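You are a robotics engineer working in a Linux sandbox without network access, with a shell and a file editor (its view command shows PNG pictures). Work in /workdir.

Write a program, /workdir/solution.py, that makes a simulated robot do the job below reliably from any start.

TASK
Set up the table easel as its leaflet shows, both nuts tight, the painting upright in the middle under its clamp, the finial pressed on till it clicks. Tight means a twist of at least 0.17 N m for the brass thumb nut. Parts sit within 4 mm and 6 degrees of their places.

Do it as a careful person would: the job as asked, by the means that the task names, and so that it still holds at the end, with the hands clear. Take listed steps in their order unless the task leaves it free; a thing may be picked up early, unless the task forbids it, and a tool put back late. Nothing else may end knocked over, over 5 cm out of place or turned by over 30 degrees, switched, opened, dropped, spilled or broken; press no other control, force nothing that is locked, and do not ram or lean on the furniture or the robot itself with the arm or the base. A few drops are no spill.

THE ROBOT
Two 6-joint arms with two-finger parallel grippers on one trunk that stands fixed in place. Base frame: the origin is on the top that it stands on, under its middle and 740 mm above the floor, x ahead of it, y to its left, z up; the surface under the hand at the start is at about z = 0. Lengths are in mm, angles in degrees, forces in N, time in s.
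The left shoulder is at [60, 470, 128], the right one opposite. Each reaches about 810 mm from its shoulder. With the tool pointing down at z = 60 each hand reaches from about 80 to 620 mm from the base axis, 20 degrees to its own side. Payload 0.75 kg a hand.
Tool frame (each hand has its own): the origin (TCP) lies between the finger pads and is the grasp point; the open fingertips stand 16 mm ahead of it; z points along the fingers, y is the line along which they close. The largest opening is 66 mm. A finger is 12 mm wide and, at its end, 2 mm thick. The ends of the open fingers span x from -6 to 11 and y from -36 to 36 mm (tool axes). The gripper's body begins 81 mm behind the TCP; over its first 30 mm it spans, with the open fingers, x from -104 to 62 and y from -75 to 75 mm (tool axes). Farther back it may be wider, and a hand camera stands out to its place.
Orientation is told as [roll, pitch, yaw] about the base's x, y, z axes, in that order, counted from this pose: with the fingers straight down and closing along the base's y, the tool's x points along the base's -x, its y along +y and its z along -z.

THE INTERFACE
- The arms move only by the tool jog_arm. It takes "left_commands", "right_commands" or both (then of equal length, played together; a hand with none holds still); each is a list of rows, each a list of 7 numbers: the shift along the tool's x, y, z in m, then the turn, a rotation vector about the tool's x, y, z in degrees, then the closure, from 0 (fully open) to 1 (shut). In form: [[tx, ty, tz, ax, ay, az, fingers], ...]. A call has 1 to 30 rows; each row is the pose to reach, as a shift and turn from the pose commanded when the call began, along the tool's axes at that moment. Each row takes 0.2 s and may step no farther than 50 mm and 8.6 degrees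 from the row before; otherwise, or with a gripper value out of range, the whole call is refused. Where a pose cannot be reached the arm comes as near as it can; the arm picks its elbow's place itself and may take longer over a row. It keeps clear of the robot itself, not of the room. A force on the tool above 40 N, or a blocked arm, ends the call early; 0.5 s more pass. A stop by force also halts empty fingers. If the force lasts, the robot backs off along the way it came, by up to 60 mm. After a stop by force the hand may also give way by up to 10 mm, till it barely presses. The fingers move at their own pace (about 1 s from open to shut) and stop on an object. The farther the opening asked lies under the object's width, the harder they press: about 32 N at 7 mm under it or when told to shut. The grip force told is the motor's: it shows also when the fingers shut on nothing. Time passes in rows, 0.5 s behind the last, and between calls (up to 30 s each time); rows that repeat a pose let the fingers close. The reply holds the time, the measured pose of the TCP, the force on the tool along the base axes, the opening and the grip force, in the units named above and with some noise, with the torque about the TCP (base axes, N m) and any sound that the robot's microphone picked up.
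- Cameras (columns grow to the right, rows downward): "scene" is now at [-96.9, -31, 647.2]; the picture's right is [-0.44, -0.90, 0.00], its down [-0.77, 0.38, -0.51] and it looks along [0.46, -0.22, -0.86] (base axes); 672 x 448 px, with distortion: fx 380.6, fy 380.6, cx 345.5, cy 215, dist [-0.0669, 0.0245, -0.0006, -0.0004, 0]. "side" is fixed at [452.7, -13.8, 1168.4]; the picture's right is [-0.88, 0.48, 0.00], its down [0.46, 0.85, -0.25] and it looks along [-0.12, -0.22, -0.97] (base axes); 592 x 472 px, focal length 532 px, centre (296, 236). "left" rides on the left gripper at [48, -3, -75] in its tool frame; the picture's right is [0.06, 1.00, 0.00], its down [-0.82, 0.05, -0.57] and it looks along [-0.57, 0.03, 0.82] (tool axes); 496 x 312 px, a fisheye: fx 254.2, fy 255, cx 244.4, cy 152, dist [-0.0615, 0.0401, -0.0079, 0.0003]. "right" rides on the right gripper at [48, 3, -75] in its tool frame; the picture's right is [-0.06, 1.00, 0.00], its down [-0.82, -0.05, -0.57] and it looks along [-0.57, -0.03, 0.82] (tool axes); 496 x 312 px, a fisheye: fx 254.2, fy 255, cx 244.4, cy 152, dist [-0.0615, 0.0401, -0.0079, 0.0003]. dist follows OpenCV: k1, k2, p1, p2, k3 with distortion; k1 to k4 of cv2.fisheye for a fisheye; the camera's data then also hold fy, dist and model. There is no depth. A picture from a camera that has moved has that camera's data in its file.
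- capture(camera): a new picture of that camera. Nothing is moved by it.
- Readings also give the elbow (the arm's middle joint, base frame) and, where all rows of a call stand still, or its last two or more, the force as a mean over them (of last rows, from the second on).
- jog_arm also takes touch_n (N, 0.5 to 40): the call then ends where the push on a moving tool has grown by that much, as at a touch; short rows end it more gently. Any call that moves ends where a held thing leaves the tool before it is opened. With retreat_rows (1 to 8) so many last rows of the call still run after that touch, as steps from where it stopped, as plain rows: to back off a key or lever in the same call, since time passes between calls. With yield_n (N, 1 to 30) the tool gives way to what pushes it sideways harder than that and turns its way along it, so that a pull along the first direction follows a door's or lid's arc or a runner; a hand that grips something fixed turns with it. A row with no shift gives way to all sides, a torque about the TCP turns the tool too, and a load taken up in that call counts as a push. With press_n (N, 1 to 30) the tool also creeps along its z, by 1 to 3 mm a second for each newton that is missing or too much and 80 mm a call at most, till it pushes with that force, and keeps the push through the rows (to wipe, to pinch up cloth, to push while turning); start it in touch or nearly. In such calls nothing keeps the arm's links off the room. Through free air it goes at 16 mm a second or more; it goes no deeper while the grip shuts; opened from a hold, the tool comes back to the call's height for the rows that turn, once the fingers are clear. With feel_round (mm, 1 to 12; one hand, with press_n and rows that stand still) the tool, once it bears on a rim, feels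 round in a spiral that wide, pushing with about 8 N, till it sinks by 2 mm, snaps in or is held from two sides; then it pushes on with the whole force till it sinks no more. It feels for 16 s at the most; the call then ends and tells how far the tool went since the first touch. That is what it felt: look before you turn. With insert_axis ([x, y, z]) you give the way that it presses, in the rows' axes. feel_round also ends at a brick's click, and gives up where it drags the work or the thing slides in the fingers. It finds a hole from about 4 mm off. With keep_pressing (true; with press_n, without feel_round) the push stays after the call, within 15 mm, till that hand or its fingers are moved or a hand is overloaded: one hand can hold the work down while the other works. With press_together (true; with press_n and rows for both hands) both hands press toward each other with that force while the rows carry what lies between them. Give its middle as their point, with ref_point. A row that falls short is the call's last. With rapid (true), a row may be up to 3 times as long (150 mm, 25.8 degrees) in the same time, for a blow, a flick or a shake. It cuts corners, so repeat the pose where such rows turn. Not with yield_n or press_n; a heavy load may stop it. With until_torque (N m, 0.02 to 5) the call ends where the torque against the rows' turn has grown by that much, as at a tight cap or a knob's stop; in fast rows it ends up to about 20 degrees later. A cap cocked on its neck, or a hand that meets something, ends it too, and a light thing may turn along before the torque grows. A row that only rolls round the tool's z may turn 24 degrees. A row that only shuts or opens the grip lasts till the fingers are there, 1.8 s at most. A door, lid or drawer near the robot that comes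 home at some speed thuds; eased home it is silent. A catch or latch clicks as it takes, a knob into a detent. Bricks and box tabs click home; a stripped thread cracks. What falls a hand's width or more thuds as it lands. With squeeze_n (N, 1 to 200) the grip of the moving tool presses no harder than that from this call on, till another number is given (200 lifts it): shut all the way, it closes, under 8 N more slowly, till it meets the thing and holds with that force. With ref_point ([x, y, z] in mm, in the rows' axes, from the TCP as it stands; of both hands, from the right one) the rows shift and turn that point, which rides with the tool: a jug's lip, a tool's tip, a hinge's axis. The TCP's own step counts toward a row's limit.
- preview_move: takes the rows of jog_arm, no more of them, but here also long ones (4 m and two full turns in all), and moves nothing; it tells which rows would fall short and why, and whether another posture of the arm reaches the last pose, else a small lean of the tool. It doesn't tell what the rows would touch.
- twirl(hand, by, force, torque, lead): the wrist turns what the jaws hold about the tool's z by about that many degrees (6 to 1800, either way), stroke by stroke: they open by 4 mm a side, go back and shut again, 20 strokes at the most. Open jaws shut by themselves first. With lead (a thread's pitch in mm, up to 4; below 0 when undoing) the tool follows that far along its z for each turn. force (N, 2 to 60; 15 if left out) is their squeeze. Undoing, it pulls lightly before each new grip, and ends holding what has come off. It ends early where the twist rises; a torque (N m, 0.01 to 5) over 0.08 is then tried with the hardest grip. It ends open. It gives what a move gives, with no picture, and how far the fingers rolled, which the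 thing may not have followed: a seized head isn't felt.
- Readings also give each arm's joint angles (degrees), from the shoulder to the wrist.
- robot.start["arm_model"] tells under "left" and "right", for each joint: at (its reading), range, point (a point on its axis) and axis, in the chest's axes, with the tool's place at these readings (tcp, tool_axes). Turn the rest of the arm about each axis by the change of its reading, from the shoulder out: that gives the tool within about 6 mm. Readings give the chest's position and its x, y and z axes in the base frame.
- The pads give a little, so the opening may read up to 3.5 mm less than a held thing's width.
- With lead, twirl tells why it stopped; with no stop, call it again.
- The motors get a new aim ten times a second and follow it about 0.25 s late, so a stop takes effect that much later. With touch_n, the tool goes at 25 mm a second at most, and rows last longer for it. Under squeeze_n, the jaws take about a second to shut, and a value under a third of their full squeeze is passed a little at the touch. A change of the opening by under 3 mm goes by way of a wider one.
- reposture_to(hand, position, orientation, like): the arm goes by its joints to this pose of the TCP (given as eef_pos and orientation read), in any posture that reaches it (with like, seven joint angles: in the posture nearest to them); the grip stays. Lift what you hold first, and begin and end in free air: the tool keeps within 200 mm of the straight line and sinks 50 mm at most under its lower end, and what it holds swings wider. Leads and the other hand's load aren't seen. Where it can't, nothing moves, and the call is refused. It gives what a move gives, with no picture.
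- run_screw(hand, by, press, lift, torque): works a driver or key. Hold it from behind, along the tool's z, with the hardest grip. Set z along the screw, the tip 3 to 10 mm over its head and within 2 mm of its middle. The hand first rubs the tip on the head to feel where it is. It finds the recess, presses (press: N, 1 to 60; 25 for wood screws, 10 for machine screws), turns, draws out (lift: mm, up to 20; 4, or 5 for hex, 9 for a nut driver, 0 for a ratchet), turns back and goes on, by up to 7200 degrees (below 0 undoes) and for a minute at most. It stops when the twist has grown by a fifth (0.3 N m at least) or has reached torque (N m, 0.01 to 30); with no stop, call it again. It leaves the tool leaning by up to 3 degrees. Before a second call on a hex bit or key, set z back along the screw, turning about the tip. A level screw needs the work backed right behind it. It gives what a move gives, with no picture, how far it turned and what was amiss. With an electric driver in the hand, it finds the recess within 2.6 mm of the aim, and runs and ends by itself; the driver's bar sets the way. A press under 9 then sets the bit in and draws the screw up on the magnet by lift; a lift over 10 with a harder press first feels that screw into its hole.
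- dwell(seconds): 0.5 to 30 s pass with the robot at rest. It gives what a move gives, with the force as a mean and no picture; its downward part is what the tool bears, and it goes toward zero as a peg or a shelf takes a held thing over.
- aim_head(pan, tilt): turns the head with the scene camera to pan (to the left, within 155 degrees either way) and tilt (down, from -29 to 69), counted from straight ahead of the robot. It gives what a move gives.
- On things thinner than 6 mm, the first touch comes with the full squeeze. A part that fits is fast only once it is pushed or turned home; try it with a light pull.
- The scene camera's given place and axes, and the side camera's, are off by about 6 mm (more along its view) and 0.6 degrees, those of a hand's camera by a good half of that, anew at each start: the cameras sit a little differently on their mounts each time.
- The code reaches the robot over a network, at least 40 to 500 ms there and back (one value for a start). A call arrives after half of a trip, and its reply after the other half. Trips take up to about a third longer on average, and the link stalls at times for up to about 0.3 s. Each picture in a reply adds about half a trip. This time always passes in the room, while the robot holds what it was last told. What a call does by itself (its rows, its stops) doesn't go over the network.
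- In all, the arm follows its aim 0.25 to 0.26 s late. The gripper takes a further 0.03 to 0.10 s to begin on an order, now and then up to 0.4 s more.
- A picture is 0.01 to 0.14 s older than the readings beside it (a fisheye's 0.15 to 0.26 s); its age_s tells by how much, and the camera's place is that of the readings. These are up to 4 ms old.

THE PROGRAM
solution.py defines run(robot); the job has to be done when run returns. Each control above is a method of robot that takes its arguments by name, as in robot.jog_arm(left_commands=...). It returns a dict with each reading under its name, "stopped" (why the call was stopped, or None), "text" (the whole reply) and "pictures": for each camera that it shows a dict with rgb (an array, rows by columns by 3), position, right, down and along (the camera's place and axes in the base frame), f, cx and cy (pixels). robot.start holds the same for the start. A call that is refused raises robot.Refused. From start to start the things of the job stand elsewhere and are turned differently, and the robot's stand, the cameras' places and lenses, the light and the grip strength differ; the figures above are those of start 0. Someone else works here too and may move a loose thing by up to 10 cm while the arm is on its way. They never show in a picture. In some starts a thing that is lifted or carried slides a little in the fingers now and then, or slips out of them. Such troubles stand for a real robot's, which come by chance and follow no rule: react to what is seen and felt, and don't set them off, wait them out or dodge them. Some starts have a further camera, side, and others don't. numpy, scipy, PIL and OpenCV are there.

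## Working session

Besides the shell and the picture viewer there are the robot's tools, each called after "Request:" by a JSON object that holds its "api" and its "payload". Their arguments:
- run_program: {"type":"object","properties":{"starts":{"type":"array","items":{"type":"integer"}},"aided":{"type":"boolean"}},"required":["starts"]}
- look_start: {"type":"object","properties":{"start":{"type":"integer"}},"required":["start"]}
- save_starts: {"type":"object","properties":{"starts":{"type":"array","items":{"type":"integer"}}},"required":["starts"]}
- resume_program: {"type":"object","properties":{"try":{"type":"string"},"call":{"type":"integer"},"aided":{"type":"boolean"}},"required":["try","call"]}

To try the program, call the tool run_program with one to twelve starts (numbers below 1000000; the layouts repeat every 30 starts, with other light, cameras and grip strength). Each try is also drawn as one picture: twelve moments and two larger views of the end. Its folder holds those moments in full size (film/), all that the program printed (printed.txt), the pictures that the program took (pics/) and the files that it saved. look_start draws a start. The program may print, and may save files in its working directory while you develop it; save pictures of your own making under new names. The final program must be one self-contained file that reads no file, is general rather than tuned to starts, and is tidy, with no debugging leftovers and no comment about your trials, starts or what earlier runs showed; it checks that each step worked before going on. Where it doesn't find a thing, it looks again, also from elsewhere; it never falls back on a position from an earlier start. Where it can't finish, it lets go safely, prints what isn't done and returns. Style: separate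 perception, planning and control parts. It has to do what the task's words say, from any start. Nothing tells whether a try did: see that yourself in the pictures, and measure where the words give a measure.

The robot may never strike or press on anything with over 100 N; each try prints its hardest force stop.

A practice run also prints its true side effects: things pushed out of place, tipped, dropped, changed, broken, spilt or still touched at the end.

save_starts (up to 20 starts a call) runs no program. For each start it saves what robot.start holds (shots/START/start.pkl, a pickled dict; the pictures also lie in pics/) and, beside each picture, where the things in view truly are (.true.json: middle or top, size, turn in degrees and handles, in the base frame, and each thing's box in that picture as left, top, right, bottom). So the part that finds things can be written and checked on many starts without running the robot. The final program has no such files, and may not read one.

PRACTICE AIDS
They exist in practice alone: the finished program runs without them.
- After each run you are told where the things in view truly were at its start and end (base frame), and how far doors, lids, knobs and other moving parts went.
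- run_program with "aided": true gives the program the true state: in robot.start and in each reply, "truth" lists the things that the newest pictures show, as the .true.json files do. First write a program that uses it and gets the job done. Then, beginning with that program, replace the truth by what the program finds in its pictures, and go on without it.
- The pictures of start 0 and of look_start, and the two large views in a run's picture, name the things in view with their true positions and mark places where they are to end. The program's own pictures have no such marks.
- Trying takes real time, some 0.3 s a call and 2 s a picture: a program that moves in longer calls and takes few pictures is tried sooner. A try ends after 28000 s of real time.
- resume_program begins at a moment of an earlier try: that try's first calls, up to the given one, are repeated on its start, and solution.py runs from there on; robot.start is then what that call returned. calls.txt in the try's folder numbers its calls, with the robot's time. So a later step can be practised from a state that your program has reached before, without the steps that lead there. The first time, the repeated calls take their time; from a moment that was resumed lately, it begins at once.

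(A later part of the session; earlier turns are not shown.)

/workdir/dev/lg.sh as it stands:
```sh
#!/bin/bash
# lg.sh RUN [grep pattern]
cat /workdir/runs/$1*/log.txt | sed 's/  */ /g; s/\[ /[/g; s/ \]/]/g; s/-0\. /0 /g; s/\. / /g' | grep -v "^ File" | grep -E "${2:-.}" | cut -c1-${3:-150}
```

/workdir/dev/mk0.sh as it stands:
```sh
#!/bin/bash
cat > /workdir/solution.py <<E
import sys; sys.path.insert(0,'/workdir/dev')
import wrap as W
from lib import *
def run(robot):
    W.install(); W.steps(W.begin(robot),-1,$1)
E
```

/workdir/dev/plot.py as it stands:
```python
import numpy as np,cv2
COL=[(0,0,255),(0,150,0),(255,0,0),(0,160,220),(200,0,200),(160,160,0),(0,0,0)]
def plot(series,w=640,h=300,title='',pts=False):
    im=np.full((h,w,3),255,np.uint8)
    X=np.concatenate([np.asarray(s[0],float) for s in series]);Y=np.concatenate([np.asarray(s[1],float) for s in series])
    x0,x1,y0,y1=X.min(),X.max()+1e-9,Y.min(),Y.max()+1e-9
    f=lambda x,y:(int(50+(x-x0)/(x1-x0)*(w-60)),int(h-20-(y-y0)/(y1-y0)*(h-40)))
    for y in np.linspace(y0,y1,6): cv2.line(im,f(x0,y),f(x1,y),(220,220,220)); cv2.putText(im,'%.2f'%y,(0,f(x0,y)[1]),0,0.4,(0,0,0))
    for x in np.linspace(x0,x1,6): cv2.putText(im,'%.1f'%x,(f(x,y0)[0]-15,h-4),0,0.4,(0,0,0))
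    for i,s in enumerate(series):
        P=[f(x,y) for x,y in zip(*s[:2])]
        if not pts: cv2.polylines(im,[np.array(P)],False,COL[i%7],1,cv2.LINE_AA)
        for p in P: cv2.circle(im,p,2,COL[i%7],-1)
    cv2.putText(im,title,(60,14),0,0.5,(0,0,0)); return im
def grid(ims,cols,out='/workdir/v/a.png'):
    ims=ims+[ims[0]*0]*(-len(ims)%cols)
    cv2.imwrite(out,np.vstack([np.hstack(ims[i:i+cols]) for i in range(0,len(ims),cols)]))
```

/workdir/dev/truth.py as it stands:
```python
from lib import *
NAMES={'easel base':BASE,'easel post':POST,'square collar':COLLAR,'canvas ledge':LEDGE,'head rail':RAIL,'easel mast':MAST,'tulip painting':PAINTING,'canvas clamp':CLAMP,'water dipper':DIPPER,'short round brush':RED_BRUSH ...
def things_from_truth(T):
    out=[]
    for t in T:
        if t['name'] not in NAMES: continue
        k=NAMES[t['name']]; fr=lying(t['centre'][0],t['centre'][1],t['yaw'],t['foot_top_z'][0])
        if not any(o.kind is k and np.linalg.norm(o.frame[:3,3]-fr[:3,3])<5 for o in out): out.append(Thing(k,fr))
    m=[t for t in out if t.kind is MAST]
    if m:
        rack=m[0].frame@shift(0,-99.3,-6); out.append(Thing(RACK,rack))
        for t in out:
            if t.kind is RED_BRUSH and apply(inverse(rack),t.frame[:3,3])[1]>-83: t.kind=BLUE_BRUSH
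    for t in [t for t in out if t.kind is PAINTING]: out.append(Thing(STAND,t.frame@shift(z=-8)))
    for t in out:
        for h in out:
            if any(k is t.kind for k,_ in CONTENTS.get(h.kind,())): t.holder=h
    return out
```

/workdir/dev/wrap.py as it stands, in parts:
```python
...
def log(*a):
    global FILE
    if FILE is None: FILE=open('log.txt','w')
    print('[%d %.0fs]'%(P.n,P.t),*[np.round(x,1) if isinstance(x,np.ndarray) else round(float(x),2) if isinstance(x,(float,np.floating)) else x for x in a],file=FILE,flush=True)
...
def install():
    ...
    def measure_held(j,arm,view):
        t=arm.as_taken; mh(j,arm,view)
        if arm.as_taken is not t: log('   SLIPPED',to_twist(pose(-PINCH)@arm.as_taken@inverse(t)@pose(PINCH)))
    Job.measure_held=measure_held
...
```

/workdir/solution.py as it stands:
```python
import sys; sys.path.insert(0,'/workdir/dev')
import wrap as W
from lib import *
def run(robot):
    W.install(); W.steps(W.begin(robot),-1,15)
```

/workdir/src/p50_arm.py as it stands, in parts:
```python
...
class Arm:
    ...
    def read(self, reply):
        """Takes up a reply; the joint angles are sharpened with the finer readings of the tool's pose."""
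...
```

```bash
cd /workdir; cat src/p32_find.py
```

```text
# ----------------------------------------------------------------------------
# Perception: finding things anywhere in a picture, by colour and outline
# ----------------------------------------------------------------------------
TABLE = np.array([(-20.0, 700.0), (-660.0, 280.0)])
COLOURS = {"light wood": ((0.09, 0.36), (-0.56, -0.15), (-0.85, 2)), "dark wood": ((0.12, 0.7), (-0.6, -0.04), (-2.6, -0.35)),
           "brass": ((0.03, 0.4), (-3, -0.48), (-1.6, 2)), "green": ((-0.4, -0.055), (-0.3, -0.04), (-1.3, 0.3)),
           "painted": ((-1, -0.035), (-1.5, 0.2), (-1.2, 2)), "white": ((-0.05, 0.08), (-0.15, 0.03), (0.09, 2)),
           "red": ((0.28, 3), (-0.22, 0.3), (-2, 2)), "blue": ((-2, 0.1), (-0.05, 3), (-2.5, -0.12))}
"""The ranges of log(red / green), log(blue / green) and log(green), counted from the table's grey."""

Find = collections.namedtuple("Find", "merit frame")


def table_grid(spacing, limits=TABLE):
    xs, ys = np.meshgrid(*(np.arange(low, high, spacing) for low, high in limits))
    return np.c_[xs.ravel(), ys.ravel(), np.zeros(xs.size)]


@functools.cache
def probes(kind):
    """Points well within a part for each of its colours, and points that span its outline."""
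    chance, inner = np.random.default_rng(0), collections.defaultdict(list)
    for solid, colour in zip(kind.shape.solids, kind.colours):
        points = apply(solid.frame, chance.uniform(*solid.bounds, size=(400, 3)))
        depth = min(1.5, np.ptp(solid.bounds, axis=0).min() / 4)
        points = points[(solid.distance(points) < -depth) & kind.shape.contains(points)]
        inner[colour].extend(points[:int(np.ptp(solid.bounds, axis=0).prod() ** (1 / 3) * 3) + 1])
    hull = kind.shape.points[ConvexHull(kind.shape.points).vertices]
    return ({colour: chance.permutation(points)[:48] for colour, points in inner.items()}, chance.permutation(hull)[:32])


class Finder:
    """Looks for things in a view, apart from what is known to show in it."""

    def __init__(self, view, hiding=Bulk()):
        self.view, self.to_camera, self.known, self.maps = view, inverse(view.pose), [], {}
        self.free = view.shows(np.dstack(np.meshgrid(*map(np.arange, view.size))), 1).astype(np.float32)
        self.cover(Bulk.joined([hiding, *(shape.bulk.at(view.pose @ frame) for shape, frame in view.blockers)]))
        red, green, blue = np.moveaxis(np.log(cv2.GaussianBlur(view.rgb, (0, 0), 0.7) + 8), 2, 0)
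        tones = np.dstack([red - green, blue - green, green])
        pixels = self.pixels(table_grid(12))
        table = sample(tones, pixels[view.shows(pixels)])
        table = table[(table[:, 2] > np.log(70)) & (np.abs(table[:, :2]).max(axis=1) < 0.18)]
        self.tones = tones - (np.median(table, axis=0) if len(table) else np.float32([0, 0, 4.9]))
        burnt = self.tones[red > np.log(250)]
        self.tones[red > np.log(250), 0] = np.maximum(burnt[:, 0], np.minimum(-0.8 * burnt[:, 1], 0.2))

    def pixels(self, points):
        return self.view.project(apply(self.to_camera, points))

    def cover(self, bulk):
        corners = np.array(list(itertools.product(np.linspace(-1, 1, 3), repeat=3)))
        for frame, half in zip(bulk.frames, bulk.halves):
            pixels = self.pixels(apply(frame, corners * half))
            if self.view.shows(pixels).any():
                outline = cv2.convexHull(np.clip(pixels, -2000, 2000).round().astype(np.int32))
                cv2.fillConvexPoly(self.free, outline, 0.0)

    def add(self, *things):
        self.known += things
        self.cover(Bulk.joined(thing.bulk.grown(12 if thing.kind is LEAFLET else 2) for thing in things))

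    def shown(self, kind, frame, others):
        """The pixels of those points within a part that are in view and that no other thing hides, and their share."""
        points = apply(self.to_camera @ frame, next(iter(probes(kind)[0].values())))
        pixels = self.view.project(points)
        is_shown = self.view.shows(pixels)
        for shape, place in self.view.blockers + [(other.kind.shape, self.to_camera @ other.frame) for other in others]:
            is_shown &= ~shape.hides(apply(inverse(place), points), inverse(place)[:3, 3])
        return pixels[is_shown], is_shown.mean()

    def colour_share(self, kind, frame, others):
        pixels, share = self.shown(kind, frame, others)
        return sample(self.likeness(kind.colours[0]), pixels).mean() if share else 0.0

    def likeness(self, colour):
        """A map of how much each pixel has the colour (0 to 1)."""
        if colour not in self.maps and colour == "printed":
            paper = cv2.morphologyEx(self.tones[..., 2], cv2.MORPH_CLOSE, np.ones((9, 9)))
            ink = cv2.GaussianBlur(np.minimum(paper - self.tones[..., 2], 0.3), (0, 0), 3)
            ink = cv2.morphologyEx(ink, cv2.MORPH_CLOSE, np.ones((15, 15)))
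            self.maps[colour] = np.clip(np.minimum(ink / 0.04 - 0.5, paper / 0.1 + 1.5), 0, 1)
        if colour not in self.maps:
            low, high = np.float32(COLOURS[colour]).T
            within = np.minimum(self.tones - low, high - self.tones) / np.float32([0.04, 0.06, 0.12])
            self.maps[colour] = np.clip(within.min(axis=2) + 0.5, 0, 1)
        return self.maps[colour]

    def share(self, colour, pixels):
        """For rows of pixels, how much of the free ones have the colour, and how much of them is free."""
        free = sample(self.free, pixels)
        return (sample(self.likeness(colour), pixels) * free).sum(axis=1) / (free.sum(axis=1) + 1), free.mean(axis=1)

    def colour_merits(self, kind, frame, shifts):
        """For shifts of a frame: how much more a part there would have its colour within its outline than round it."""
        inner, hull = probes(kind)
        merits = np.zeros(len(shifts))
        for colour, points in inner.items():
            share, free = self.share(colour, self.pixels(shifts[:, None] + apply(frame, points)))
            merits += share * np.minimum(2 * free, 0.7 + 0.3 * free) / len(inner)
        likely = np.flatnonzero(merits > 0.25)
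        if len(likely):
            angles = np.arange(16) * np.pi / 8
            ways = np.c_[np.cos(angles), np.sin(angles)]
            pixels = self.pixels(shifts[likely, None] + apply(frame, hull))
            rim = np.take_along_axis(pixels, (pixels @ ways.T).argmax(axis=1)[..., None], axis=1) + 3.5 * ways
            rim = np.concatenate([rim + share * (np.roll(rim, 1, axis=1) - rim) for share in (0.2, 0.5, 0.8)], axis=1)
            merits[likely] -= 0.8 * self.share(kind.colours[0], rim)[0]
        return merits

    def guesses(self, kind, rests, limits):
        """Frames of a part that rests on the table in one of some poses, by colour alone, the best first."""
        colour, points = next(iter(probes(kind)[0].items()))
        near, found = cv2.blur(self.likeness(colour) * self.free, (9, 9)), []
        grid = table_grid(2 + min(np.prod(np.sort(kind.shape.high - kind.shape.low)[:2]) ** 0.5 / 8, 10), limits)
        pixels = functools.cache(lambda height: self.pixels(grid + height * Z))
        for rest in rests:
            middle = apply(rest, points.mean(axis=0))
            spots = grid[sample(near, pixels(round(middle[2]))) > 0.04] - middle * (1, 1, 0)
            merits = self.colour_merits(kind, rest, spots)
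            found += [Find(merits[index], moved(rest, spots[index])) for index in np.argsort(-merits)[:60]]
        return sorted((find for find in found if find.merit > 0.2), key=lambda find: -find.merit)

    def verified(self, kind, frame):
        """The fit of a part's edges about a frame, with the merit of edges and colour together."""
        doubt = lying_doubt(frame, 3 + kind.shape.radius / 15, 5)
        fit = locate(self.view, kind, frame, doubt, self.known, 3 + int(kind.shape.radius / 40), rides_along=True)
        return Find(min(fit.share, fit.count / 16) + self.colour_merits(kind, fit.frame, np.zeros((1, 3)))[0], fit.frame)

    def find(self, kind, rests, limits=TABLE):
        """The best fit of a part in one of its resting poses."""
        tried, best = [], Find(0.0, None)
        for guess in self.guesses(kind, rests, limits):
            if len(tried) > 4 + len(rests) / 12 or guess.merit + 1.15 < best.merit:
                break
            if not any(is_alike(kind, guess.frame, other) for other in tried):
                tried.append(guess.frame)
                best = max(best, self.verified(kind, guess.frame), key=lambda find: find.merit)
        return best


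def upright_poses(kind):
    return [spin(Z, yaw) for yaw in np.arange(0, kind.symmetry or 1, 15 if kind.shape.radius < 40 else 7.5)]


def tumbled_poses(kind):
    """The poses of a part that rests on the table on a side or on its top, with its middle over the origin."""
    poses = []
    for rest in kind.rests:
        rest = moved(rest, -apply(rest, kind.shape.centre) * (1, 1, 0) - kind.shape.bulk.at(rest).lowest() * Z)
        is_round = abs(rest[2, 2]) > 0.9 and not kind.symmetry
        poses += [spin(Z, yaw) @ rest for yaw in np.arange(0, 1 if is_round else 360, 15 if kind.shape.radius < 40 else 7.5)]
    return poses


def lying_doubt(frame, across, yaw):
    """The covariance of a part that rests on the table in whatever pose, or leans in a hole, told in its own axes."""
    across, tilt = (min(across, 3), 5) if 0.7 < frame[2, 2] < 0.99 else (across, 0.2)
    return carried(spreads(across, across, 0.3, tilt, tilt, yaw), pose(rotation=frame))


def is_alike(kind, frame, other):
    """Whether a part would show about the same at two frames."""
    away = np.linalg.norm(apply(frame, kind.shape.centre) - apply(other, kind.shape.centre))
    return away < 8 + kind.shape.radius / 10 and any(np.trace(frame[:3, :3].T @ (other @ like)[:3, :3]) > 2.7
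                                                    for like in kind.turns)


def find_side_wall(finder):
    """The shaded line where the wall at the robot's right meets the table, as the x axis of a frame."""
    frames = [lying(250, y, yaw) for y, yaw in itertools.product(np.arange(-720.0, -550, 2), np.arange(-6, 6.1, 0.5))]
    points = np.array([apply(frame, np.linspace(-200, 300, 60)[:, None] * X) for frame in frames])
    table, wall = (finder.pixels(points + aside * Y) for aside in (7, -7))
    free = np.prod([sample(finder.free, pixels) * finder.view.shows(pixels) for pixels in (table, wall)], axis=0)
    steps = np.minimum(np.abs(sample(finder.tones, table) - sample(finder.tones, wall)).sum(axis=2), 0.3)
    merits = (steps * free).sum(axis=1) / (free.sum(axis=1) + 20) / 0.3
    return frames[merits.argmax()]
```

```bash
cd /workdir; ls runs/047_start124 | grep -v "^dbg\|^ck_" | head -20; ls runs/047_start124/film | head -20; python3 -c "import pyflakes" ; python3 -c "import black"; python3 -c "import pycodestyle"; cat dev/lib.py; time python3 dev/t_plan.py 5 2>&1 | tail -3
```

```text
calls.txt
film
film.png
fits.pkl
jogs.pkl
log.txt
looks.pkl
pics
printed.txt
solution.py
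00_0s.png
01_63s.png
02_104s.png
03_150s.png
04_209s.png
05_290s.png
06_366s.png
07_504s.png
08_698s.png
09_862s.png
10_1010s.png
11_1091s.png
import glob as _g, sys, os, pickle, json
sys.path.insert(0,'/workdir/dev')
for _f in sorted(_g.glob('/workdir/src/p*.py')): exec(compile(open(_f).read(),_f,'exec'))
import cam as C
from plot import plot, grid
np.set_printoptions(suppress=True,linewidth=200,precision=3)
def edge_rates6(v,fr,P,nm): return np.einsum('ni,nij->nj',nm,pixel_rates(v,fr,P))
def V(run,n,side='right'):
    d=_g.glob(f'/workdir/runs/{run}*')[0]
    return View(C.loadpic(f'{d}/pics/{n:03d}_{side}.png'))
def overlay(view,items,k=2,box=None,blockers=(),flip=False,gamma=1.0,label=None):
    im=cv2.resize((255*(view.rgb[:,:,::-1]/255)**gamma).astype(np.uint8),None,fx=k,fy=k,interpolation=cv2.INTER_CUBIC)
    cols=[(255,0,0),(0,0,255),(0,160,0),(255,0,255),(0,255,255),(255,255,0)]
    for i,(sh,fr) in enumerate(items):
        P,T,_=visible_edges(view,sh,fr,list(blockers)+[it for j,it in enumerate(items) if j!=i])
        if len(P)==0: continue
        for u in (view.project(apply(fr,P))+0.5)*k-0.5: cv2.circle(im,(int(u[0]*16),int(u[1]*16)),14,cols[i%6],-1,cv2.LINE_AA,4)
    if box is not None:
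        x,y,w,h=[int(v) for v in box]; x=int(np.clip(x,0,view.size[0]-w)); y=int(np.clip(y,0,view.size[1]-h)); im=im[y*k:(y+h)*k,x*k:(x+w)*k]
    im=np.ascontiguousarray(im[::-1,::-1] if flip else im)
    if label: cv2.putText(im,label,(4,16),0,0.55,(0,0,255),2)
    return im
def around(view,fr,p,w,h):
    u=view.project(apply(fr,p)); return (u[0]-w/2,u[1]-h/2,w,h)
def refine(make,par,obs,iters=4,reach=2.0,fixed=(),psig=3.0,verbose=True):
    """Joint fit of shape parameters and per-picture poses. obs: list of dict(view,frame,blockers,guess,cov)."""
    names=[k for k in par if k not in fixed]; par=dict(par); p0=dict(par)
    for it in range(iters):
        sh=make(**par); alts=[make(**dict(par,**{k:par[k]+0.02})) for k in names]
        n=len(names); H=np.eye(n)/psig**2; g=np.array([p0[k]-par[k] for k in names])/psig**2
        for o in obs:
            f=fit_shape(o['view'],sh,o['guess'],o['cov'],o.get('blockers',()),o['frame'],reaches=(reach,reach,1.5)); o['frame']=fr=f.frame; o['fit']=f; v=o['view']
            P,T,_=visible_edges(v,sh,fr,o.get('blockers',()))
            if len(P)<8: continue
            px,nm=edge_pixels(v,fr,P,T); off,cl=find_edges(v,px,nm,reach); J=edge_rates6(v,fr,P,nm)
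            from scipy.spatial import cKDTree
            eye=inverse(fr)[:3,3]; K=[]
            for a in alts:
                Q,TQ,_=a.edges(eye); d,i=cKDTree(np.c_[Q,2*abs(TQ)]).query(np.c_[P,2*abs(T)]); D=Q[i]-P; D-=T*(D*T).sum(1)[:,None]; D[np.linalg.norm(D,axis=1)>0.15]=0
                K.append(((v.project(apply(fr,P+D))-px)*nm).sum(1)/0.02)
            K=np.array(K).T; w=cl/(1+(off/(0.4*reach))**2)**2
            A=J.T@(J*w[:,None])+np.linalg.inv(o['cov']); B=K.T@(J*w[:,None])
            H+=K.T@(K*w[:,None])-B@np.linalg.solve(A,B.T); g+=K.T@(w*off)-B@np.linalg.solve(A,J.T@(w*off)-np.linalg.solve(o['cov'],to_twist(inverse(o['guess'])@fr)))
        d=np.linalg.solve(H,g)
        for k,x in zip(names,d): par[k]+=x
    sd=np.sqrt(np.diag(np.linalg.inv(H)))
    if verbose: print('  '.join('%s=%.2f(%.2f)'%(k,par[k],s) for k,s in zip(names,sd)))
    return par
5  21sTraceback (most recent call last):
  File "<string>", line 1, in <module>
    import pyflakes
ModuleNotFoundError: No module named 'pyflakes'
Traceback (most recent call last):
  File "<string>", line 1, in <module>
    import black
ModuleNotFoundError: No module named 'black'
Traceback (most recent call last):
  File "<string>", line 1, in <module>
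    import pycodestyle
ModuleNotFoundError: No module named 'pycodestyle'

real	0m22.215s
user	0m22.191s
sys	0m0.161s
```

```bash
cd /workdir; dev/mk0.sh 15; rm -rf /tmp/src_048; cp -r src /tmp/src_048
```

```text
(no output)
```

Request:
{"api": "run_program", "payload": {"starts": [181,185,186,187,188,199,204,205,208,209]}}

```text
start 181: the program ran to its end; ended at 1374 s after 674 calls; force stops 0; side effects: none; picture: runs/048_start181/film.png
truly, at the start (base frame, mm): easel base middle [242.0, -230.0, 28.0], turned -90.0 degrees; easel post middle [336.0, -410.0, 84.0], turned -84.0 degrees; square collar middle [392.0, -129.0, 11.0], turned -105.0 degrees; easel post middle [390.0, -405.0, 84.0], turned -84.0 degrees; square collar middle [375.0, -31.0, 11.0], turned -89.0 degrees; canvas ledge middle [181.0, 13.0, 8.0], turned -99.0 degrees; head rail middle [308.0, 8.0, 7.0], turned -89.0 degrees; easel mast middle [445.0, -399.0, 106.0], turned -84.0 degrees; tulip painting middle [454.0, -27.0, 83.0], turned -107.0 degrees; canvas clamp middle [376.0, 73.0, 10.0], turned -113.0 degrees; water dipper middle [398.0, -504.0, 19.0], turned -84.0 degrees; short round brush middle [241.0, -420.0, 70.0], turned -84.0 degrees; short round brush middle [286.0, -415.0, 70.0], turned -84.0 degrees; brass thumb nut middle [294.0, -526.0, 7.0], turned -27.0 degrees; brass thumb nut middle [175.0, -471.0, 7.0], turned 9.0 degrees; wooden finial middle [348.0, -482.0, 11.0], turned 0.0 degrees
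truly, at the end (base frame, mm): easel base middle [242.0, -230.0, 28.0], turned -90.0 degrees; easel post middle [274.0, -180.0, 105.0], turned -2.0 degrees; square collar middle [267.0, -180.0, 63.0], turned -91.0 degrees; easel post middle [274.0, -280.0, 105.0], turned -1.0 degrees; square collar middle [267.0, -280.0, 63.0], turned -90.0 degrees; canvas ledge middle [259.0, -230.0, 83.0], turned -90.0 degrees; head rail middle [285.0, -230.0, 162.0], turned -90.0 degrees; easel mast middle [288.0, -230.0, 177.0], turned 90.0 degrees; tulip painting middle [264.0, -230.0, 161.0], turned -90.0 degrees; canvas clamp middle [287.0, -229.0, 237.0], turned -90.0 degrees; water dipper middle [189.0, -154.0, 31.0], turned 73.0 degrees; short round brush middle [181.0, -297.0, 70.0], turned 75.0 degrees; short round brush middle [205.0, -325.0, 70.0], turned 154.0 degrees; brass thumb nut middle [287.0, -180.0, 176.0], turned -21.0 degrees; brass thumb nut middle [287.0, -280.0, 176.0], turned -107.0 degrees; wooden finial middle [306.0, -229.0, 276.0], turned -38.0 degrees
cpu 298

start 185: the program ran to its end; ended at 1477 s after 648 calls; force stops 0; side effects: none; picture: runs/048_start185/film.png
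truly, at the start (base frame, mm): easel base middle [249.0, -228.0, 28.0], turned -84.0 degrees; easel post middle [321.0, -411.0, 84.0], turned -93.0 degrees; square collar middle [355.0, -51.0, 11.0], turned -87.0 degrees; easel post middle [376.0, -414.0, 84.0], turned -93.0 degrees; square collar middle [371.0, 11.0, 11.0], turned -80.0 degrees; canvas ledge middle [164.0, 32.0, 8.0], turned -100.0 degrees; head rail middle [277.0, 11.0, 7.0], turned -105.0 degrees; easel mast middle [431.0, -416.0, 106.0], turned -93.0 degrees; tulip painting middle [455.0, -15.0, 83.0], turned -102.0 degrees; canvas clamp middle [379.0, 107.0, 10.0], turned -99.0 degrees; water dipper middle [319.0, -545.0, 19.0], turned -116.0 degrees; short round brush middle [227.0, -407.0, 70.0], turned -93.0 degrees; short round brush middle [272.0, -409.0, 70.0], turned -93.0 degrees; brass thumb nut middle [181.0, -477.0, 7.0], turned 7.0 degrees; brass thumb nut middle [232.0, -492.0, 7.0], turned -14.0 degrees; wooden finial middle [275.0, -489.0, 11.0], turned -3.0 degrees
truly, at the end (base frame, mm): easel base middle [249.0, -228.0, 28.0], turned -84.0 degrees; easel post middle [286.0, -274.0, 105.0], turned -176.0 degrees; square collar middle [269.0, -176.0, 63.0], turned -86.0 degrees; easel post middle [276.0, -175.0, 105.0], turned -86.0 degrees; square collar middle [279.0, -275.0, 63.0], turned 5.0 degrees; canvas ledge middle [266.0, -226.0, 83.0], turned -84.0 degrees; head rail middle [292.0, -224.0, 162.0], turned -84.0 degrees; easel mast middle [295.0, -223.0, 177.0], turned 96.0 degrees; tulip painting middle [271.0, -229.0, 161.0], turned -84.0 degrees; canvas clamp middle [295.0, -223.0, 237.0], turned -84.0 degrees; water dipper middle [189.0, -158.0, 31.0],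 turned 17.0 degrees; short round brush middle [196.0, -301.0, 70.0], turned -69.0 degrees; short round brush middle [222.0, -327.0, 70.0], turned 20.0 degrees; brass thumb nut middle [299.0, -273.0, 176.0], turned 140.0 degrees; brass thumb nut middle [289.0, -174.0, 176.0], turned 15.0 degrees; wooden finial middle [313.0, -221.0, 276.0], turned -42.0 degrees
cpu 227

start 186: the program ran to its end; ended at 1252 s after 724 calls; force stops 0; side effects: none; picture: runs/048_start186/film.png
truly, at the start (base frame, mm): easel base middle [310.0, -233.0, 28.0], turned -92.0 degrees; easel post middle [344.0, -419.0, 84.0], turned -89.0 degrees; square collar middle [399.0, -76.0, 11.0], turned -115.0 degrees; easel post middle [399.0, -418.0, 84.0], turned -89.0 degrees; square collar middle [257.0, -65.0, 11.0], turned -82.0 degrees; canvas ledge middle [152.0, -118.0, 8.0], turned -71.0 degrees; head rail middle [295.0, 34.0, 7.0], turned -106.0 degrees; easel mast middle [454.0, -418.0, 106.0], turned -89.0 degrees; tulip painting middle [467.0, -15.0, 83.0], turned -85.0 degrees; canvas clamp middle [409.0, 86.0, 10.0], turned -95.0 degrees; water dipper middle [406.0, -526.0, 19.0], turned -57.0 degrees; short round brush middle [249.0, -420.0, 70.0], turned -89.0 degrees; short round brush middle [294.0, -419.0, 70.0], turned -89.0 degrees; brass thumb nut middle [181.0, -491.0, 7.0], turned -21.0 degrees; brass thumb nut middle [248.0, -509.0, 7.0], turned -23.0 degrees; wooden finial middle [338.0, -526.0, 11.0], turned 7.0 degrees
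truly, at the end (base frame, mm): easel base middle [310.0, -233.0, 28.0], turned -91.0 degrees; easel post middle [344.0, -184.0, 105.0], turned -3.0 degrees; square collar middle [334.0, -284.0, 63.0], turned -92.0 degrees; easel post middle [341.0, -284.0, 105.0], turned -92.0 degrees; square collar middle [336.0, -184.0, 63.0], turned -92.0 degrees; canvas ledge middle [328.0, -233.0, 83.0], turned -91.0 degrees; head rail middle [353.0, -234.0, 162.0], turned -91.0 degrees; easel mast middle [356.0, -234.0, 177.0], turned 89.0 degrees; tulip painting middle [332.0, -236.0, 161.0], turned -91.0 degrees; canvas clamp middle [356.0, -234.0, 237.0], turned -91.0 degrees; water dipper middle [260.0, -157.0, 31.0], turned 85.0 degrees; short round brush middle [248.0, -300.0, 70.0], turned -77.0 degrees; short round brush middle [272.0, -328.0, 70.0], turned 29.0 degrees; brass thumb nut middle [354.0, -284.0, 176.0], turned -103.0 degrees; brass thumb nut middle [357.0, -184.0, 176.0], turned -106.0 degrees; wooden finial middle [375.0, -235.0, 276.0], turned -84.0 degrees
cpu 243

start 187: the program ran to its end; ended at 1156 s after 604 calls; force stops 0; side effects: none; picture: runs/048_start187/film.png
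truly, at the start (base frame, mm): easel base middle [310.0, -229.0, 28.0], turned -85.0 degrees; easel post middle [288.0, -401.0, 84.0], turned -89.0 degrees; square collar middle [436.0, -148.0, 11.0], turned -62.0 degrees; easel post middle [343.0, -400.0, 84.0], turned -89.0 degrees; square collar middle [331.0, -74.0, 11.0], turned -98.0 degrees; canvas ledge middle [217.0, 21.0, 8.0], turned -119.0 degrees; head rail middle [313.0, 39.0, 7.0], turned -90.0 degrees; easel mast middle [398.0, -399.0, 106.0], turned -89.0 degrees; tulip painting middle [462.0, -3.0, 83.0], turned -101.0 degrees; canvas clamp middle [380.0, 98.0, 10.0], turned -96.0 degrees; water dipper middle [433.0, -512.0, 19.0], turned -80.0 degrees; short round brush middle [193.0, -402.0, 70.0], turned -89.0 degrees; short round brush middle [238.0, -401.0, 70.0], turned -89.0 degrees; brass thumb nut middle [190.0, -507.0, 7.0], turned -25.0 degrees; brass thumb nut middle [260.0, -465.0, 7.0], turned -3.0 degrees; wooden finial middle [256.0, -506.0, 11.0], turned 11.0 degrees
truly, at the end (base frame, mm): easel base middle [279.0, -262.0, 41.0], turned -70.0 degrees; easel post middle [308.0, -201.0, 114.0], turned 109.0 degrees; square collar middle [326.0, -299.0, 71.0], turned -160.0 degrees; easel post middle [341.0, -295.0, 111.0], turned -71.0 degrees; square collar middle [292.0, -205.0, 71.0], turned -160.0 degrees; canvas ledge middle [306.0, -254.0, 93.0], turned -70.0 degrees; head rail middle [346.0, -242.0, 167.0], turned -70.0 degrees; easel mast middle [400.0, -404.0, 106.0], turned -84.0 degrees; tulip painting middle [462.0, -3.0, 83.0], turned -101.0 degrees; canvas clamp middle [380.0, 98.0, 10.0], turned -96.0 degrees; water dipper middle [433.0, -512.0, 19.0], turned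 -80.0 degrees; short round brush middle [196.0, -430.0, 70.0], turned -78.0 degrees; short round brush middle [240.0, -421.0, 70.0], turned -81.0 degrees; brass thumb nut middle [334.0, -194.0, 182.0], turned -110.0 degrees; brass thumb nut middle [368.0, -288.0, 178.0], turned 174.0 degrees; wooden finial middle [256.0, -506.0, 11.0], turned 11.0 degrees
cpu 255

start 188: the program ran to its end; ended at 1224 s after 726 calls; force stops 0; side effects: none; picture: runs/048_start188/film.png
truly, at the start (base frame, mm): easel base middle [329.0, -219.0, 28.0], turned -84.0 degrees; easel post middle [331.0, -403.0, 84.0], turned -87.0 degrees; square collar middle [341.0, 11.0, 11.0], turned -91.0 degrees; easel post middle [386.0, -401.0, 84.0], turned -87.0 degrees; square collar middle [374.0, -66.0, 11.0], turned -102.0 degrees; canvas ledge middle [120.0, -90.0, 8.0], turned -110.0 degrees; head rail middle [249.0, 8.0, 7.0], turned -102.0 degrees; easel mast middle [441.0, -398.0, 106.0], turned -87.0 degrees; tulip painting middle [467.0, 20.0, 83.0], turned -83.0 degrees; canvas clamp middle [355.0, 60.0, 10.0], turned -92.0 degrees; water dipper middle [421.0, -478.0, 19.0], turned -89.0 degrees; short round brush middle [236.0, -408.0, 70.0], turned -87.0 degrees; short round brush middle [281.0, -406.0, 70.0], turned -87.0 degrees; brass thumb nut middle [188.0, -493.0, 7.0], turned -29.0 degrees; brass thumb nut middle [237.0, -524.0, 7.0], turned -23.0 degrees; wooden finial middle [336.0, -508.0, 11.0], turned 6.0 degrees
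truly, at the end (base frame, mm): easel base middle [329.0, -219.0, 28.0], turned -84.0 degrees; easel post middle [367.0, -266.0, 105.0], turned -175.0 degrees; square collar middle [349.0, -167.0, 63.0], turned -174.0 degrees; easel post middle [356.0, -166.0, 105.0], turned -84.0 degrees; square collar middle [359.0, -267.0, 63.0], turned -174.0 degrees; canvas ledge middle [346.0, -217.0, 83.0], turned -84.0 degrees; head rail middle [373.0, -215.0, 162.0], turned -84.0 degrees; easel mast middle [376.0, -214.0, 177.0], turned 96.0 degrees; tulip painting middle [352.0, -218.0, 161.0], turned -84.0 degrees; canvas clamp middle [376.0, -214.0, 236.0], turned -84.0 degrees; water dipper middle [269.0, -150.0, 31.0], turned 91.0 degrees; short round brush middle [276.0, -293.0, 70.0], turned -62.0 degrees; short round brush middle [302.0, -319.0, 70.0], turned 51.0 degrees; brass thumb nut middle [380.0, -264.0, 176.0], turned -132.0 degrees; brass thumb nut middle [370.0, -165.0, 176.0], turned -125.0 degrees; wooden finial middle [396.0, -212.0, 275.0], turned -84.0 degrees
cpu 195

start 199: the program ran to its end; ended at 1251 s after 695 calls; force stops 0; side effects: none; picture: runs/048_start199/film.png
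truly, at the start (base frame, mm): easel base middle [317.0, -223.0, 28.0], turned -95.0 degrees; easel post middle [348.0, -405.0, 84.0], turned -84.0 degrees; square collar middle [464.0, -84.0, 11.0], turned -93.0 degrees; easel post middle [403.0, -399.0, 84.0], turned -84.0 degrees; square collar middle [369.0, 13.0, 11.0], turned -94.0 degrees; canvas ledge middle [194.0, 27.0, 8.0], turned -94.0 degrees; head rail middle [318.0, -13.0, 7.0], turned -86.0 degrees; easel mast middle [457.0, -393.0, 106.0], turned -84.0 degrees; tulip painting middle [496.0, 48.0, 83.0], turned -67.0 degrees; canvas clamp middle [380.0, 97.0, 10.0], turned -102.0 degrees; water dipper middle [462.0, -491.0, 19.0], turned -64.0 degrees; short round brush middle [254.0, -415.0, 70.0], turned -84.0 degrees; short round brush middle [298.0, -410.0, 70.0], turned -84.0 degrees; brass thumb nut middle [135.0, -360.0, 7.0], turned -14.0 degrees; brass thumb nut middle [176.0, -445.0, 7.0], turned 4.0 degrees; wooden finial middle [252.0, -532.0, 11.0], turned 6.0 degrees
truly, at the end (base frame, mm): easel base middle [317.0, -223.0, 28.0], turned -95.0 degrees; easel post middle [354.0, -176.0, 105.0], turned -6.0 degrees; square collar middle [337.0, -275.0, 63.0], turned -96.0 degrees; easel post middle [345.0, -275.0, 105.0], turned -96.0 degrees; square collar middle [347.0, -175.0, 63.0], turned -95.0 degrees; canvas ledge middle [335.0, -224.0, 83.0], turned -95.0 degrees; head rail middle [361.0, -227.0, 162.0], turned -95.0 degrees; easel mast middle [364.0, -227.0, 177.0], turned 85.0 degrees; tulip painting middle [340.0, -225.0, 161.0], turned -95.0 degrees; canvas clamp middle [365.0, -227.0, 236.0], turned -95.0 degrees; water dipper middle [273.0, -143.0, 31.0], turned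 96.0 degrees; short round brush middle [251.0, -285.0, 70.0], turned -13.0 degrees; short round brush middle [272.0, -315.0, 70.0], turned 144.0 degrees; brass thumb nut middle [368.0, -177.0, 176.0], turned 172.0 degrees; brass thumb nut middle [359.0, -277.0, 176.0], turned -109.0 degrees; wooden finial middle [384.0, -229.0, 275.0], turned -97.0 degrees
cpu 226

start 204: the program ran to its end; ended at 1200 s after 654 calls; force stops 0; side effects: none; picture: runs/048_start204/film.png
truly, at the start (base frame, mm): easel base middle [296.0, -170.0, 28.0], turned -81.0 degrees; easel post middle [222.0, -364.0, 84.0], turned -94.0 degrees; square collar middle [439.0, -133.0, 11.0], turned -91.0 degrees; easel post middle [276.0, -367.0, 84.0], turned -94.0 degrees; square collar middle [385.0, -9.0, 11.0], turned -115.0 degrees; canvas ledge middle [220.0, 90.0, 8.0], turned -98.0 degrees; head rail middle [317.0, 41.0, 7.0], turned -80.0 degrees; easel mast middle [331.0, -371.0, 106.0], turned -94.0 degrees; tulip painting middle [524.0, 67.0, 83.0], turned -104.0 degrees; canvas clamp middle [426.0, 138.0, 10.0], turned -76.0 degrees; water dipper middle [421.0, -370.0, 19.0], turned -56.0 degrees; short round brush middle [127.0, -357.0, 70.0], turned -94.0 degrees; short round brush middle [172.0, -360.0, 70.0], turned -94.0 degrees; brass thumb nut middle [189.0, -461.0, 7.0], turned 10.0 degrees; brass thumb nut middle [269.0, -465.0, 7.0], turned 10.0 degrees; wooden finial middle [333.0, -432.0, 11.0], turned 7.0 degrees
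truly, at the end (base frame, mm): easel base middle [296.0, -170.0, 28.0], turned -81.0 degrees; easel post middle [320.0, -116.0, 105.0], turned -171.0 degrees; square collar middle [313.0, -117.0, 63.0], turned -172.0 degrees; easel post middle [336.0, -214.0, 105.0], turned -81.0 degrees; square collar middle [328.0, -215.0, 63.0], turned -171.0 degrees; canvas ledge middle [313.0, -167.0, 83.0], turned -81.0 degrees; head rail middle [339.0, -163.0, 162.0], turned -81.0 degrees; easel mast middle [331.0, -371.0, 106.0], turned -94.0 degrees; tulip painting middle [524.0, 67.0, 83.0], turned -104.0 degrees; canvas clamp middle [426.0, 138.0, 10.0], turned -76.0 degrees; water dipper middle [421.0, -370.0, 19.0], turned -56.0 degrees; short round brush middle [127.0, -357.0, 70.0], turned -94.0 degrees; short round brush middle [172.0, -360.0, 70.0], turned -94.0 degrees; brass thumb nut middle [333.0, -113.0, 176.0], turned -77.0 degrees; brass thumb nut middle [269.0, -465.0, 7.0], turned 10.0 degrees; wooden finial middle [333.0, -432.0, 11.0], turned 7.0 degrees
cpu 168

start 205: the program ran to its end; ended at 1033 s after 604 calls; force stops 0; side effects: none; picture: runs/048_start205/film.png
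truly, at the start (base frame, mm): easel base middle [313.0, -214.0, 28.0], turned -98.0 degrees; easel post middle [358.0, -391.0, 84.0], turned -95.0 degrees; square collar middle [373.0, -41.0, 11.0], turned -81.0 degrees; easel post middle [413.0, -396.0, 84.0], turned -95.0 degrees; square collar middle [330.0, 18.0, 11.0], turned -120.0 degrees; canvas ledge middle [117.0, -58.0, 8.0], turned -110.0 degrees; head rail middle [245.0, 37.0, 7.0], turned -88.0 degrees; easel mast middle [468.0, -401.0, 106.0], turned -95.0 degrees; tulip painting middle [468.0, -26.0, 83.0], turned -84.0 degrees; canvas clamp middle [314.0, -47.0, 10.0], turned -95.0 degrees; water dipper middle [414.0, -495.0, 19.0], turned -117.0 degrees; short round brush middle [263.0, -383.0, 70.0], turned -95.0 degrees; short round brush middle [308.0, -387.0, 70.0], turned -95.0 degrees; brass thumb nut middle [191.0, -474.0, 7.0], turned -10.0 degrees; brass thumb nut middle [291.0, -517.0, 7.0], turned -18.0 degrees; wooden finial middle [344.0, -499.0, 11.0], turned -8.0 degrees
truly, at the end (base frame, mm): easel base middle [313.0, -215.0, 28.0], turned -98.0 degrees; easel post middle [352.0, -170.0, 105.0], turned 170.0 degrees; square collar middle [345.0, -169.0, 63.0], turned -99.0 degrees; easel post middle [338.0, -269.0, 105.0], turned -10.0 degrees; square collar middle [331.0, -268.0, 63.0], turned 172.0 degrees; canvas ledge middle [330.0, -217.0, 83.0], turned -98.0 degrees; head rail middle [356.0, -222.0, 162.0], turned -98.0 degrees; easel mast middle [359.0, -222.0, 177.0], turned 82.0 degrees; tulip painting middle [335.0, -217.0, 161.0], turned -98.0 degrees; canvas clamp middle [358.0, -222.0, 237.0], turned -98.0 degrees; water dipper middle [272.0, -133.0, 31.0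], turned 32.0 degrees; short round brush middle [244.0, -274.0, 70.0], turned -83.0 degrees; short round brush middle [264.0, -305.0, 70.0], turned 136.0 degrees; brass thumb nut middle [350.0, -271.0, 176.0], turned -134.0 degrees; brass thumb nut middle [365.0, -172.0, 176.0], turned -14.0 degrees; wooden finial middle [377.0, -225.0, 276.0], turned -106.0 degrees
cpu 172

start 208: the program ran to its end; ended at 1517 s after 675 calls; force stops 0; side effects: none; picture: runs/048_start208/film.png
truly, at the start (base frame, mm): easel base middle [253.0, -175.0, 28.0], turned -88.0 degrees; easel post middle [270.0, -339.0, 84.0], turned -90.0 degrees; square collar middle [399.0, -5.0, 11.0], turned -63.0 degrees; easel post middle [325.0, -340.0, 84.0], turned -90.0 degrees; square collar middle [362.0, 60.0, 11.0], turned -113.0 degrees; canvas ledge middle [210.0, 91.0, 8.0], turned -106.0 degrees; head rail middle [304.0, 87.0, 7.0], turned -92.0 degrees; easel mast middle [380.0, -340.0, 106.0], turned -90.0 degrees; tulip painting middle [494.0, 65.0, 83.0], turned -75.0 degrees; canvas clamp middle [396.0, 164.0, 10.0], turned -103.0 degrees; water dipper middle [424.0, -412.0, 19.0], turned -103.0 degrees; short round brush middle [175.0, -339.0, 70.0], turned -90.0 degrees; short round brush middle [220.0, -339.0, 70.0], turned -90.0 degrees; brass thumb nut middle [119.0, -305.0, 7.0], turned -15.0 degrees; brass thumb nut middle [277.0, -448.0, 7.0], turned 13.0 degrees; wooden finial middle [299.0, -399.0, 11.0], turned 8.0 degrees
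truly, at the end (base frame, mm): easel base middle [253.0, -175.0, 28.0], turned -88.0 degrees; easel post middle [284.0, -124.0, 105.0], turned -179.0 degrees; square collar middle [276.0, -124.0, 63.0], turned -88.0 degrees; easel post middle [288.0, -223.0, 105.0], turned 2.0 degrees; square collar middle [280.0, -224.0, 63.0], turned -178.0 degrees; canvas ledge middle [271.0, -175.0, 83.0], turned -88.0 degrees; head rail middle [297.0, -173.0, 162.0], turned -88.0 degrees; easel mast middle [300.0, -173.0, 177.0], turned 92.0 degrees; tulip painting middle [275.0, -176.0, 161.0], turned -88.0 degrees; canvas clamp middle [300.0, -173.0, 237.0], turned -88.0 degrees; water dipper middle [198.0, -103.0, 31.0], turned 123.0 degrees; short round brush middle [196.0, -245.0, 70.0], turned -65.0 degrees; short round brush middle [221.0, -272.0, 70.0], turned -111.0 degrees; brass thumb nut middle [301.0, -223.0, 176.0], turned 102.0 degrees; brass thumb nut middle [297.0, -123.0, 176.0], turned 129.0 degrees; wooden finial middle [319.0, -173.0, 276.0], turned -5.0 degrees
cpu 205

start 209: the program ran to its end; ended at 1312 s after 656 calls; force stops 0; side effects: none; picture: runs/048_start209/film.png
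truly, at the start (base frame, mm): easel base middle [273.0, -167.0, 28.0], turned -82.0 degrees; easel post middle [245.0, -358.0, 84.0], turned -86.0 degrees; square collar middle [426.0, -55.0, 11.0], turned -60.0 degrees; easel post middle [300.0, -354.0, 84.0], turned -86.0 degrees; square collar middle [400.0, 8.0, 11.0], turned -103.0 degrees; canvas ledge middle [135.0, 59.0, 8.0], turned -92.0 degrees; head rail middle [301.0, 55.0, 7.0], turned -107.0 degrees; easel mast middle [354.0, -350.0, 106.0], turned -86.0 degrees; tulip painting middle [490.0, 85.0, 83.0], turned -68.0 degrees; canvas clamp middle [399.0, 136.0, 10.0], turned -77.0 degrees; water dipper middle [390.0, -489.0, 19.0], turned -101.0 degrees; short round brush middle [150.0, -365.0, 70.0], turned -86.0 degrees; short round brush middle [195.0, -362.0, 70.0], turned -86.0 degrees; brass thumb nut middle [216.0, -434.0, 7.0], turned 25.0 degrees; brass thumb nut middle [299.0, -477.0, 7.0], turned -35.0 degrees; wooden finial middle [429.0, -324.0, 11.0], turned -6.0 degrees
truly, at the end (base frame, mm): easel base middle [273.0, -167.0, 28.0], turned -82.0 degrees; easel post middle [298.0, -113.0, 105.0], turned -172.0 degrees; square collar middle [305.0, -212.0, 63.0], turned 8.0 degrees; easel post middle [312.0, -211.0, 105.0], turned -82.0 degrees; square collar middle [290.0, -114.0, 63.0], turned -173.0 degrees; canvas ledge middle [290.0, -164.0, 83.0], turned -82.0 degrees; head rail middle [316.0, -160.0, 162.0], turned -82.0 degrees; easel mast middle [319.0, -160.0, 177.0], turned -82.0 degrees; tulip painting middle [295.0, -163.0, 161.0], turned -82.0 degrees; canvas clamp middle [319.0, -160.0, 237.0], turned -82.0 degrees; water dipper middle [209.0, -100.0, 31.0],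 turned -70.0 degrees; short round brush middle [223.0, -242.0, 70.0], turned -28.0 degrees; short round brush middle [251.0, -267.0, 70.0], turned 104.0 degrees; brass thumb nut middle [325.0, -209.0, 176.0], turned -67.0 degrees; brass thumb nut middle [311.0, -111.0, 176.0], turned -93.0 degrees; wooden finial middle [338.0, -157.0, 276.0], turned 56.0 degrees
cpu 190
```

```bash
cd /workdir; python3 dev/sm.py 048
```

```text
181 rough [leaflet, finial] wall -648.0 8.0; 0:slip@40x3; 1:slip@68x3; 4:slip@168x4; 5:slip@209x5; 7:R-red; 7:slip@323; 7:R-nut; 7:NO FREE WAY WAS FOUND@342x3; 7:high6.13; 8:slip@441x4; 9:slip@487x3; 10:LR-clamp; 10:slip@551; 13:slip@636x3; 14:slip@661x3; DONE 15 1374s
185 0:slip@36x3; 1:slip@66x3; 4:slip@166x4; 5:slip@203x4; 7: right hand out of reach, approached as fa@307x6; 7:high6.36; 8:slip@409x4; 9:PAINTING ISN'T WHERE IT WAS SEEN@438; 9:slip@455x5; 10:LR-clamp; 13:slip@610x3; 14:slip@635x3; DONE 15 1477s
186 rough [leaflet] wall -652.0 8.0; 0:slip@40x3; 1:slip@68x3; 4:slip@164x4; 5:slip@199x4; 7: right hand out of reach, approached as fa@316x7; 7:FINGERS DIDN'T GET DOWN TO NUT@323; 7:high5.64; 8:slip@437x4; 9:slip@482x5; 10:LR-clamp; 13:slip@647x3; 14:slip@674x8; 14:high15.79; 14:high15.28; 14:BLUE BRUSH ISN'T WHERE IT WAS SEEN@720; DONE 15 1252s
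187 wall -656.0 25.0; 0:slip@35x3; 1:slip@64x3; 4:slip@161x5; 5:HEAD RAIL ISN'T WHERE IT WAS SEEN@195; 5:slip@211x20; 5:pecks15; 6: stopped in row # (right hand): the held t@312; 6:STOPPED IN ROW 9 (RIGHT HAND): HELD THING LEFT T@312; 6:slip@328x2; 6:high5.94; 6:pecks16; 7:slip@516; 7:NUT HAS LEFT ITS STUD@530; 7:RIGHT NUT ISN'T SEEN ON EASEL@539; 7:NO GRASP WAS FOUND@578x6; DONE 7 1156s
188 0:slip@38x4; 1:slip@74x4; 4:slip@180x5; 5:slip@217x9; 5:pecks6; 6:high6.98; 7:high7.49; 8:slip@472x4; 9:slip@516x7; 11:high2.33; 13:slip@678x3; 14:slip@708x3; DONE 15 1224s
199 rough [leaflet] wall -653.0 8.0; 0:slip@44x3; 1:slip@73x3; 4:slip@165x4; 5:slip@201x5; 5:pecks4; 6:high6.07; 7:R-red; 7:slip@350; 7:high7.05; 8:slip@470x4; 9:LR-painting; 9:slip@528x4; 13:slip@653x4; 14:slip@682x3; DONE 15 1251s
204 missing [nut] rough [leaflet] wall -596.0 8.0; 0:slip@60x3; 1:slip@92x3; 4:slip@188x5; 5:slip@225x8; 5:pecks5; 6:high6.8; 7:NO GRASP WAS FOUND@366x8; DONE 7 1200s
205 rough [leaflet] wall -662.0 25.0; 0:slip@39x3; 1:slip@65x3; 4:slip@157x4; 5:slip@193x4; 7:high8.88; 8:slip@403x4; 9:slip@449x3; 13:slip@559x3; 14:slip@586x3; DONE 15 1033s
208 rough [clamp] wall -609.0 8.0; 0:slip@42x3; 1:slip@67x4; 4:slip@171x4; 5:slip@210x4; 6:NUT ISN'T WHERE IT WAS SEEN@235; 6:high6.15; 7:high6.94; 8:slip@440x4; 9:L; 9:slip@492x5; 10:LR-clamp; 13:slip@635x3; 14:slip@661x3; DONE 15 1517s
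209 0:slip@40x3; 1:slip@69x3; 4:slip@161x4; 5:slip@195x4; 7:high7.13; 8:slip@394x4; 9:L; 9:slip@448x5; 10:LR-clamp; 13:slip@599x3; 14:slip@628x6; DONE 15 1311s; 14:pecks4
```

```bash
cd /workdir; python3 - <<'EOF'
s=open('dev/wrap.py').read()
s=s.replace("if arm.as_taken is not t: log(","if arm.as_taken is arm.in_hand: log(")
open('dev/wrap.py','w').write(s)
EOF
dev/lg.sh 048_start187 "" 140 | awk -F'[][ ]' '$2>=290 && $2<=345' | grep -v "fit nut.*\[.* [67]\.[0-9] " | head -70
```

```text
[290 532s] push -6.5 -> [-0.3 0.1 -7.] F [2 1 1.]
[291 532s] fit head rail 0.94/166 [1.4 0 1.6 -0.2 -0.1 -0.]
[291 532s] fit head rail 0.94/167 [0.1 0 0 -0.2 -0.1 0.]
[291 532s] fit head rail 0.94/167 [0.1 0.1 6.9 -0.2 -0.1 0.1]
[291 532s] SLIPPED [0 0 0 0 -0.1 -0.]
[292 535s] push 9.61 -> [0.8 -0.2 14.1] F [1 0 5.]
[293 539s] rub -> [-0.2 -0.2 -1.3] F [4 2 1.]
[294 541s] push -0.78 -> [0.6 0.6 0.5] F [4 1 3.]
[295 542s] push -2.5 -> [0.7 0.6 0.3] F [0 0 5.]
[296 542s] fit head rail 0.92/142 [1.2 0 1.5 -0.3 0.5 -0.1]
[296 542s] fit head rail 0.89/136 [0.2 -0.1 -0.1 -0.2 0.5 -0.]
[296 542s] fit head rail 0.89/136 [0.3 0 6.7 -0.2 0.5 -0.]
[296 542s] SLIPPED [0 0 0 0 0.5 0.]
[300 550s] fit base 0.94/290 [0.6 0.9 -0.4 0 0 0.2]
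[300 550s] fit head rail 0.80/196 [1.1 1.1 0.4 -0.8 0.2 0.1]
[300 550s] SEATED 1.1 1.18 0.4
[300 550s] == checkpoint 6
[300 550s] STEP 6 left nut
[300 550s] work nut [255 -470 -0.] right cost 4.26 tilt 0 w 23.5 open 41.5 
[303 567s] fit nut 0.82/66 [0.5 0.1 -0.1 0 0 0.]
[303 567s] confirm nut True colour 0.99 [255 -470.] 0
[303 567s] work nut [255 -470 -0.] right cost 3.11 tilt 0 w 23.5 open 41.5 
[305 573s] fit nut 0.82/66 [0.4 0.3 -0.1 0 0 0.]
[305 573s] confirm nut True colour 0.96 [256 -469.] 0
[309 577s] picked 22.0 q [0 -14 150 0 44 105.]
[312 583s] reply jog_arm stopped in row 9 (right hand): the held thing left the tool; the commanded pose is now the measured one
[312 583s] SETBACK stopped in row 9 (right hand): the held thing left the tool; the commanded pose is now the measured one
[316 590s] fit fingers 0.94/80 [0 6.1 0 0 0 -1.2]
[316 590s] fit rack 0.65/93 [-0.8 0 0.2 0 0 0.2]
[316 590s] confirm rack True colour 0.95 [294 -406.] -90
[316 590s] fit mast 0.94/153 [0.4 0.3 -0.1 -0.1 0.2 -2.]
[316 590s] confirm mast True colour 0.91 [394 -405.] -92
[316 590s] fit finial 0.57/23 [0 2 0 0 0 0.]
[316 590s] confirm finial True colour 0.97 [251 -508.] 0
[316 590s] fit nut 0.78/51 [0.5 0.2 -0.1 0 0 0.]
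[316 590s] confirm nut True colour 0.96 [184 -511.] 0
[316 590s] find nut 1.63 [238 -462 -0.] 0 up [0 0 1.]
[316 590s] find nut 1.46 [240 -451 12.] -1 up [0 1 0.]
[316 590s] work nut [184 -511 -0.] right cost 3.05 tilt 28 w 23.5 open 41.5 
[318 598s] fit nut 0.79/61 [0.6 -0.3 -0.3 0 0 0.]
[318 598s] confirm nut True colour 1.00 [185 -512.] 0
[318 598s] work nut [185 -512 -0.] right cost 3.02 tilt 28 w 23.5 open 41.5 
[320 603s] fit nut 0.87/54 [0.4 -0.1 -0.3 0 0 0.]
[320 603s] confirm nut True colour 0.99 [185 -512.] 0
[324 608s] picked 22.7 q [-11 -3 145 -5 66 -7.]
[328 617s] fit nut 0.55/34 [-0.5 0.1 -0.1 0 0.3 0.]
[328 617s] fit nut 0.75/49 [-1.6 0.1 -2.1 0.3 4.5 0.]
[328 617s] fit nut 0.68/39 [-0.9 -0.1 -0.8 0 3.7 -0.]
[328 617s] SLIPPED [-0.3 0.1 2.1 -0.3 4.5 -0.2]
[328 617s] fit base 0.96/133 [-1.1 -0.9 -0.1 0 0.1 -0.2]
[328 617s] fit post 0.00/0 [0 0 0 0 0 0.]
[329 620s] brought; release 0.0 q [31 9 87 27 86 111.]
[333 625s] push -4.0 -> [0.1 -0.1 -0.5] F [1 -1 6.]
[334 626s] push -6.5 -> [-0.9 1.2 -0.4] F [4 0 12.]
[335 631s] rub -> [2.3 -1.5 3.8] F [4 2 5.]
[336 632s] push -4.0 -> [0.6 -1.8 -0.5] F [-1 -2 2.]
[337 634s] push -6.5 -> [-0.4 -0.5 -0.7] F [1 -2 10.]
[338 635s] push 4.0 -> [2.3 0.2 0.7] F [-2 -1 -1.]
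[339 635s] fit nut 0.60/41 [-1.3 -0.3 0 -0.2 1 -0.1]
[339 635s] fit nut 0.62/40 [-1.2 -0.2 -0.6 -0.1 1.2 -0.]
[339 635s] fit nut 0.63/41 [-1.3 -0.3 4.7 -0.3 1.9 -0.1]
[339 635s] fit base 0.95/141 [0.1 0 -0.2 0 0 0.]
[339 635s] fit post 0.00/0 [0 0 0 0 0 0.]
```

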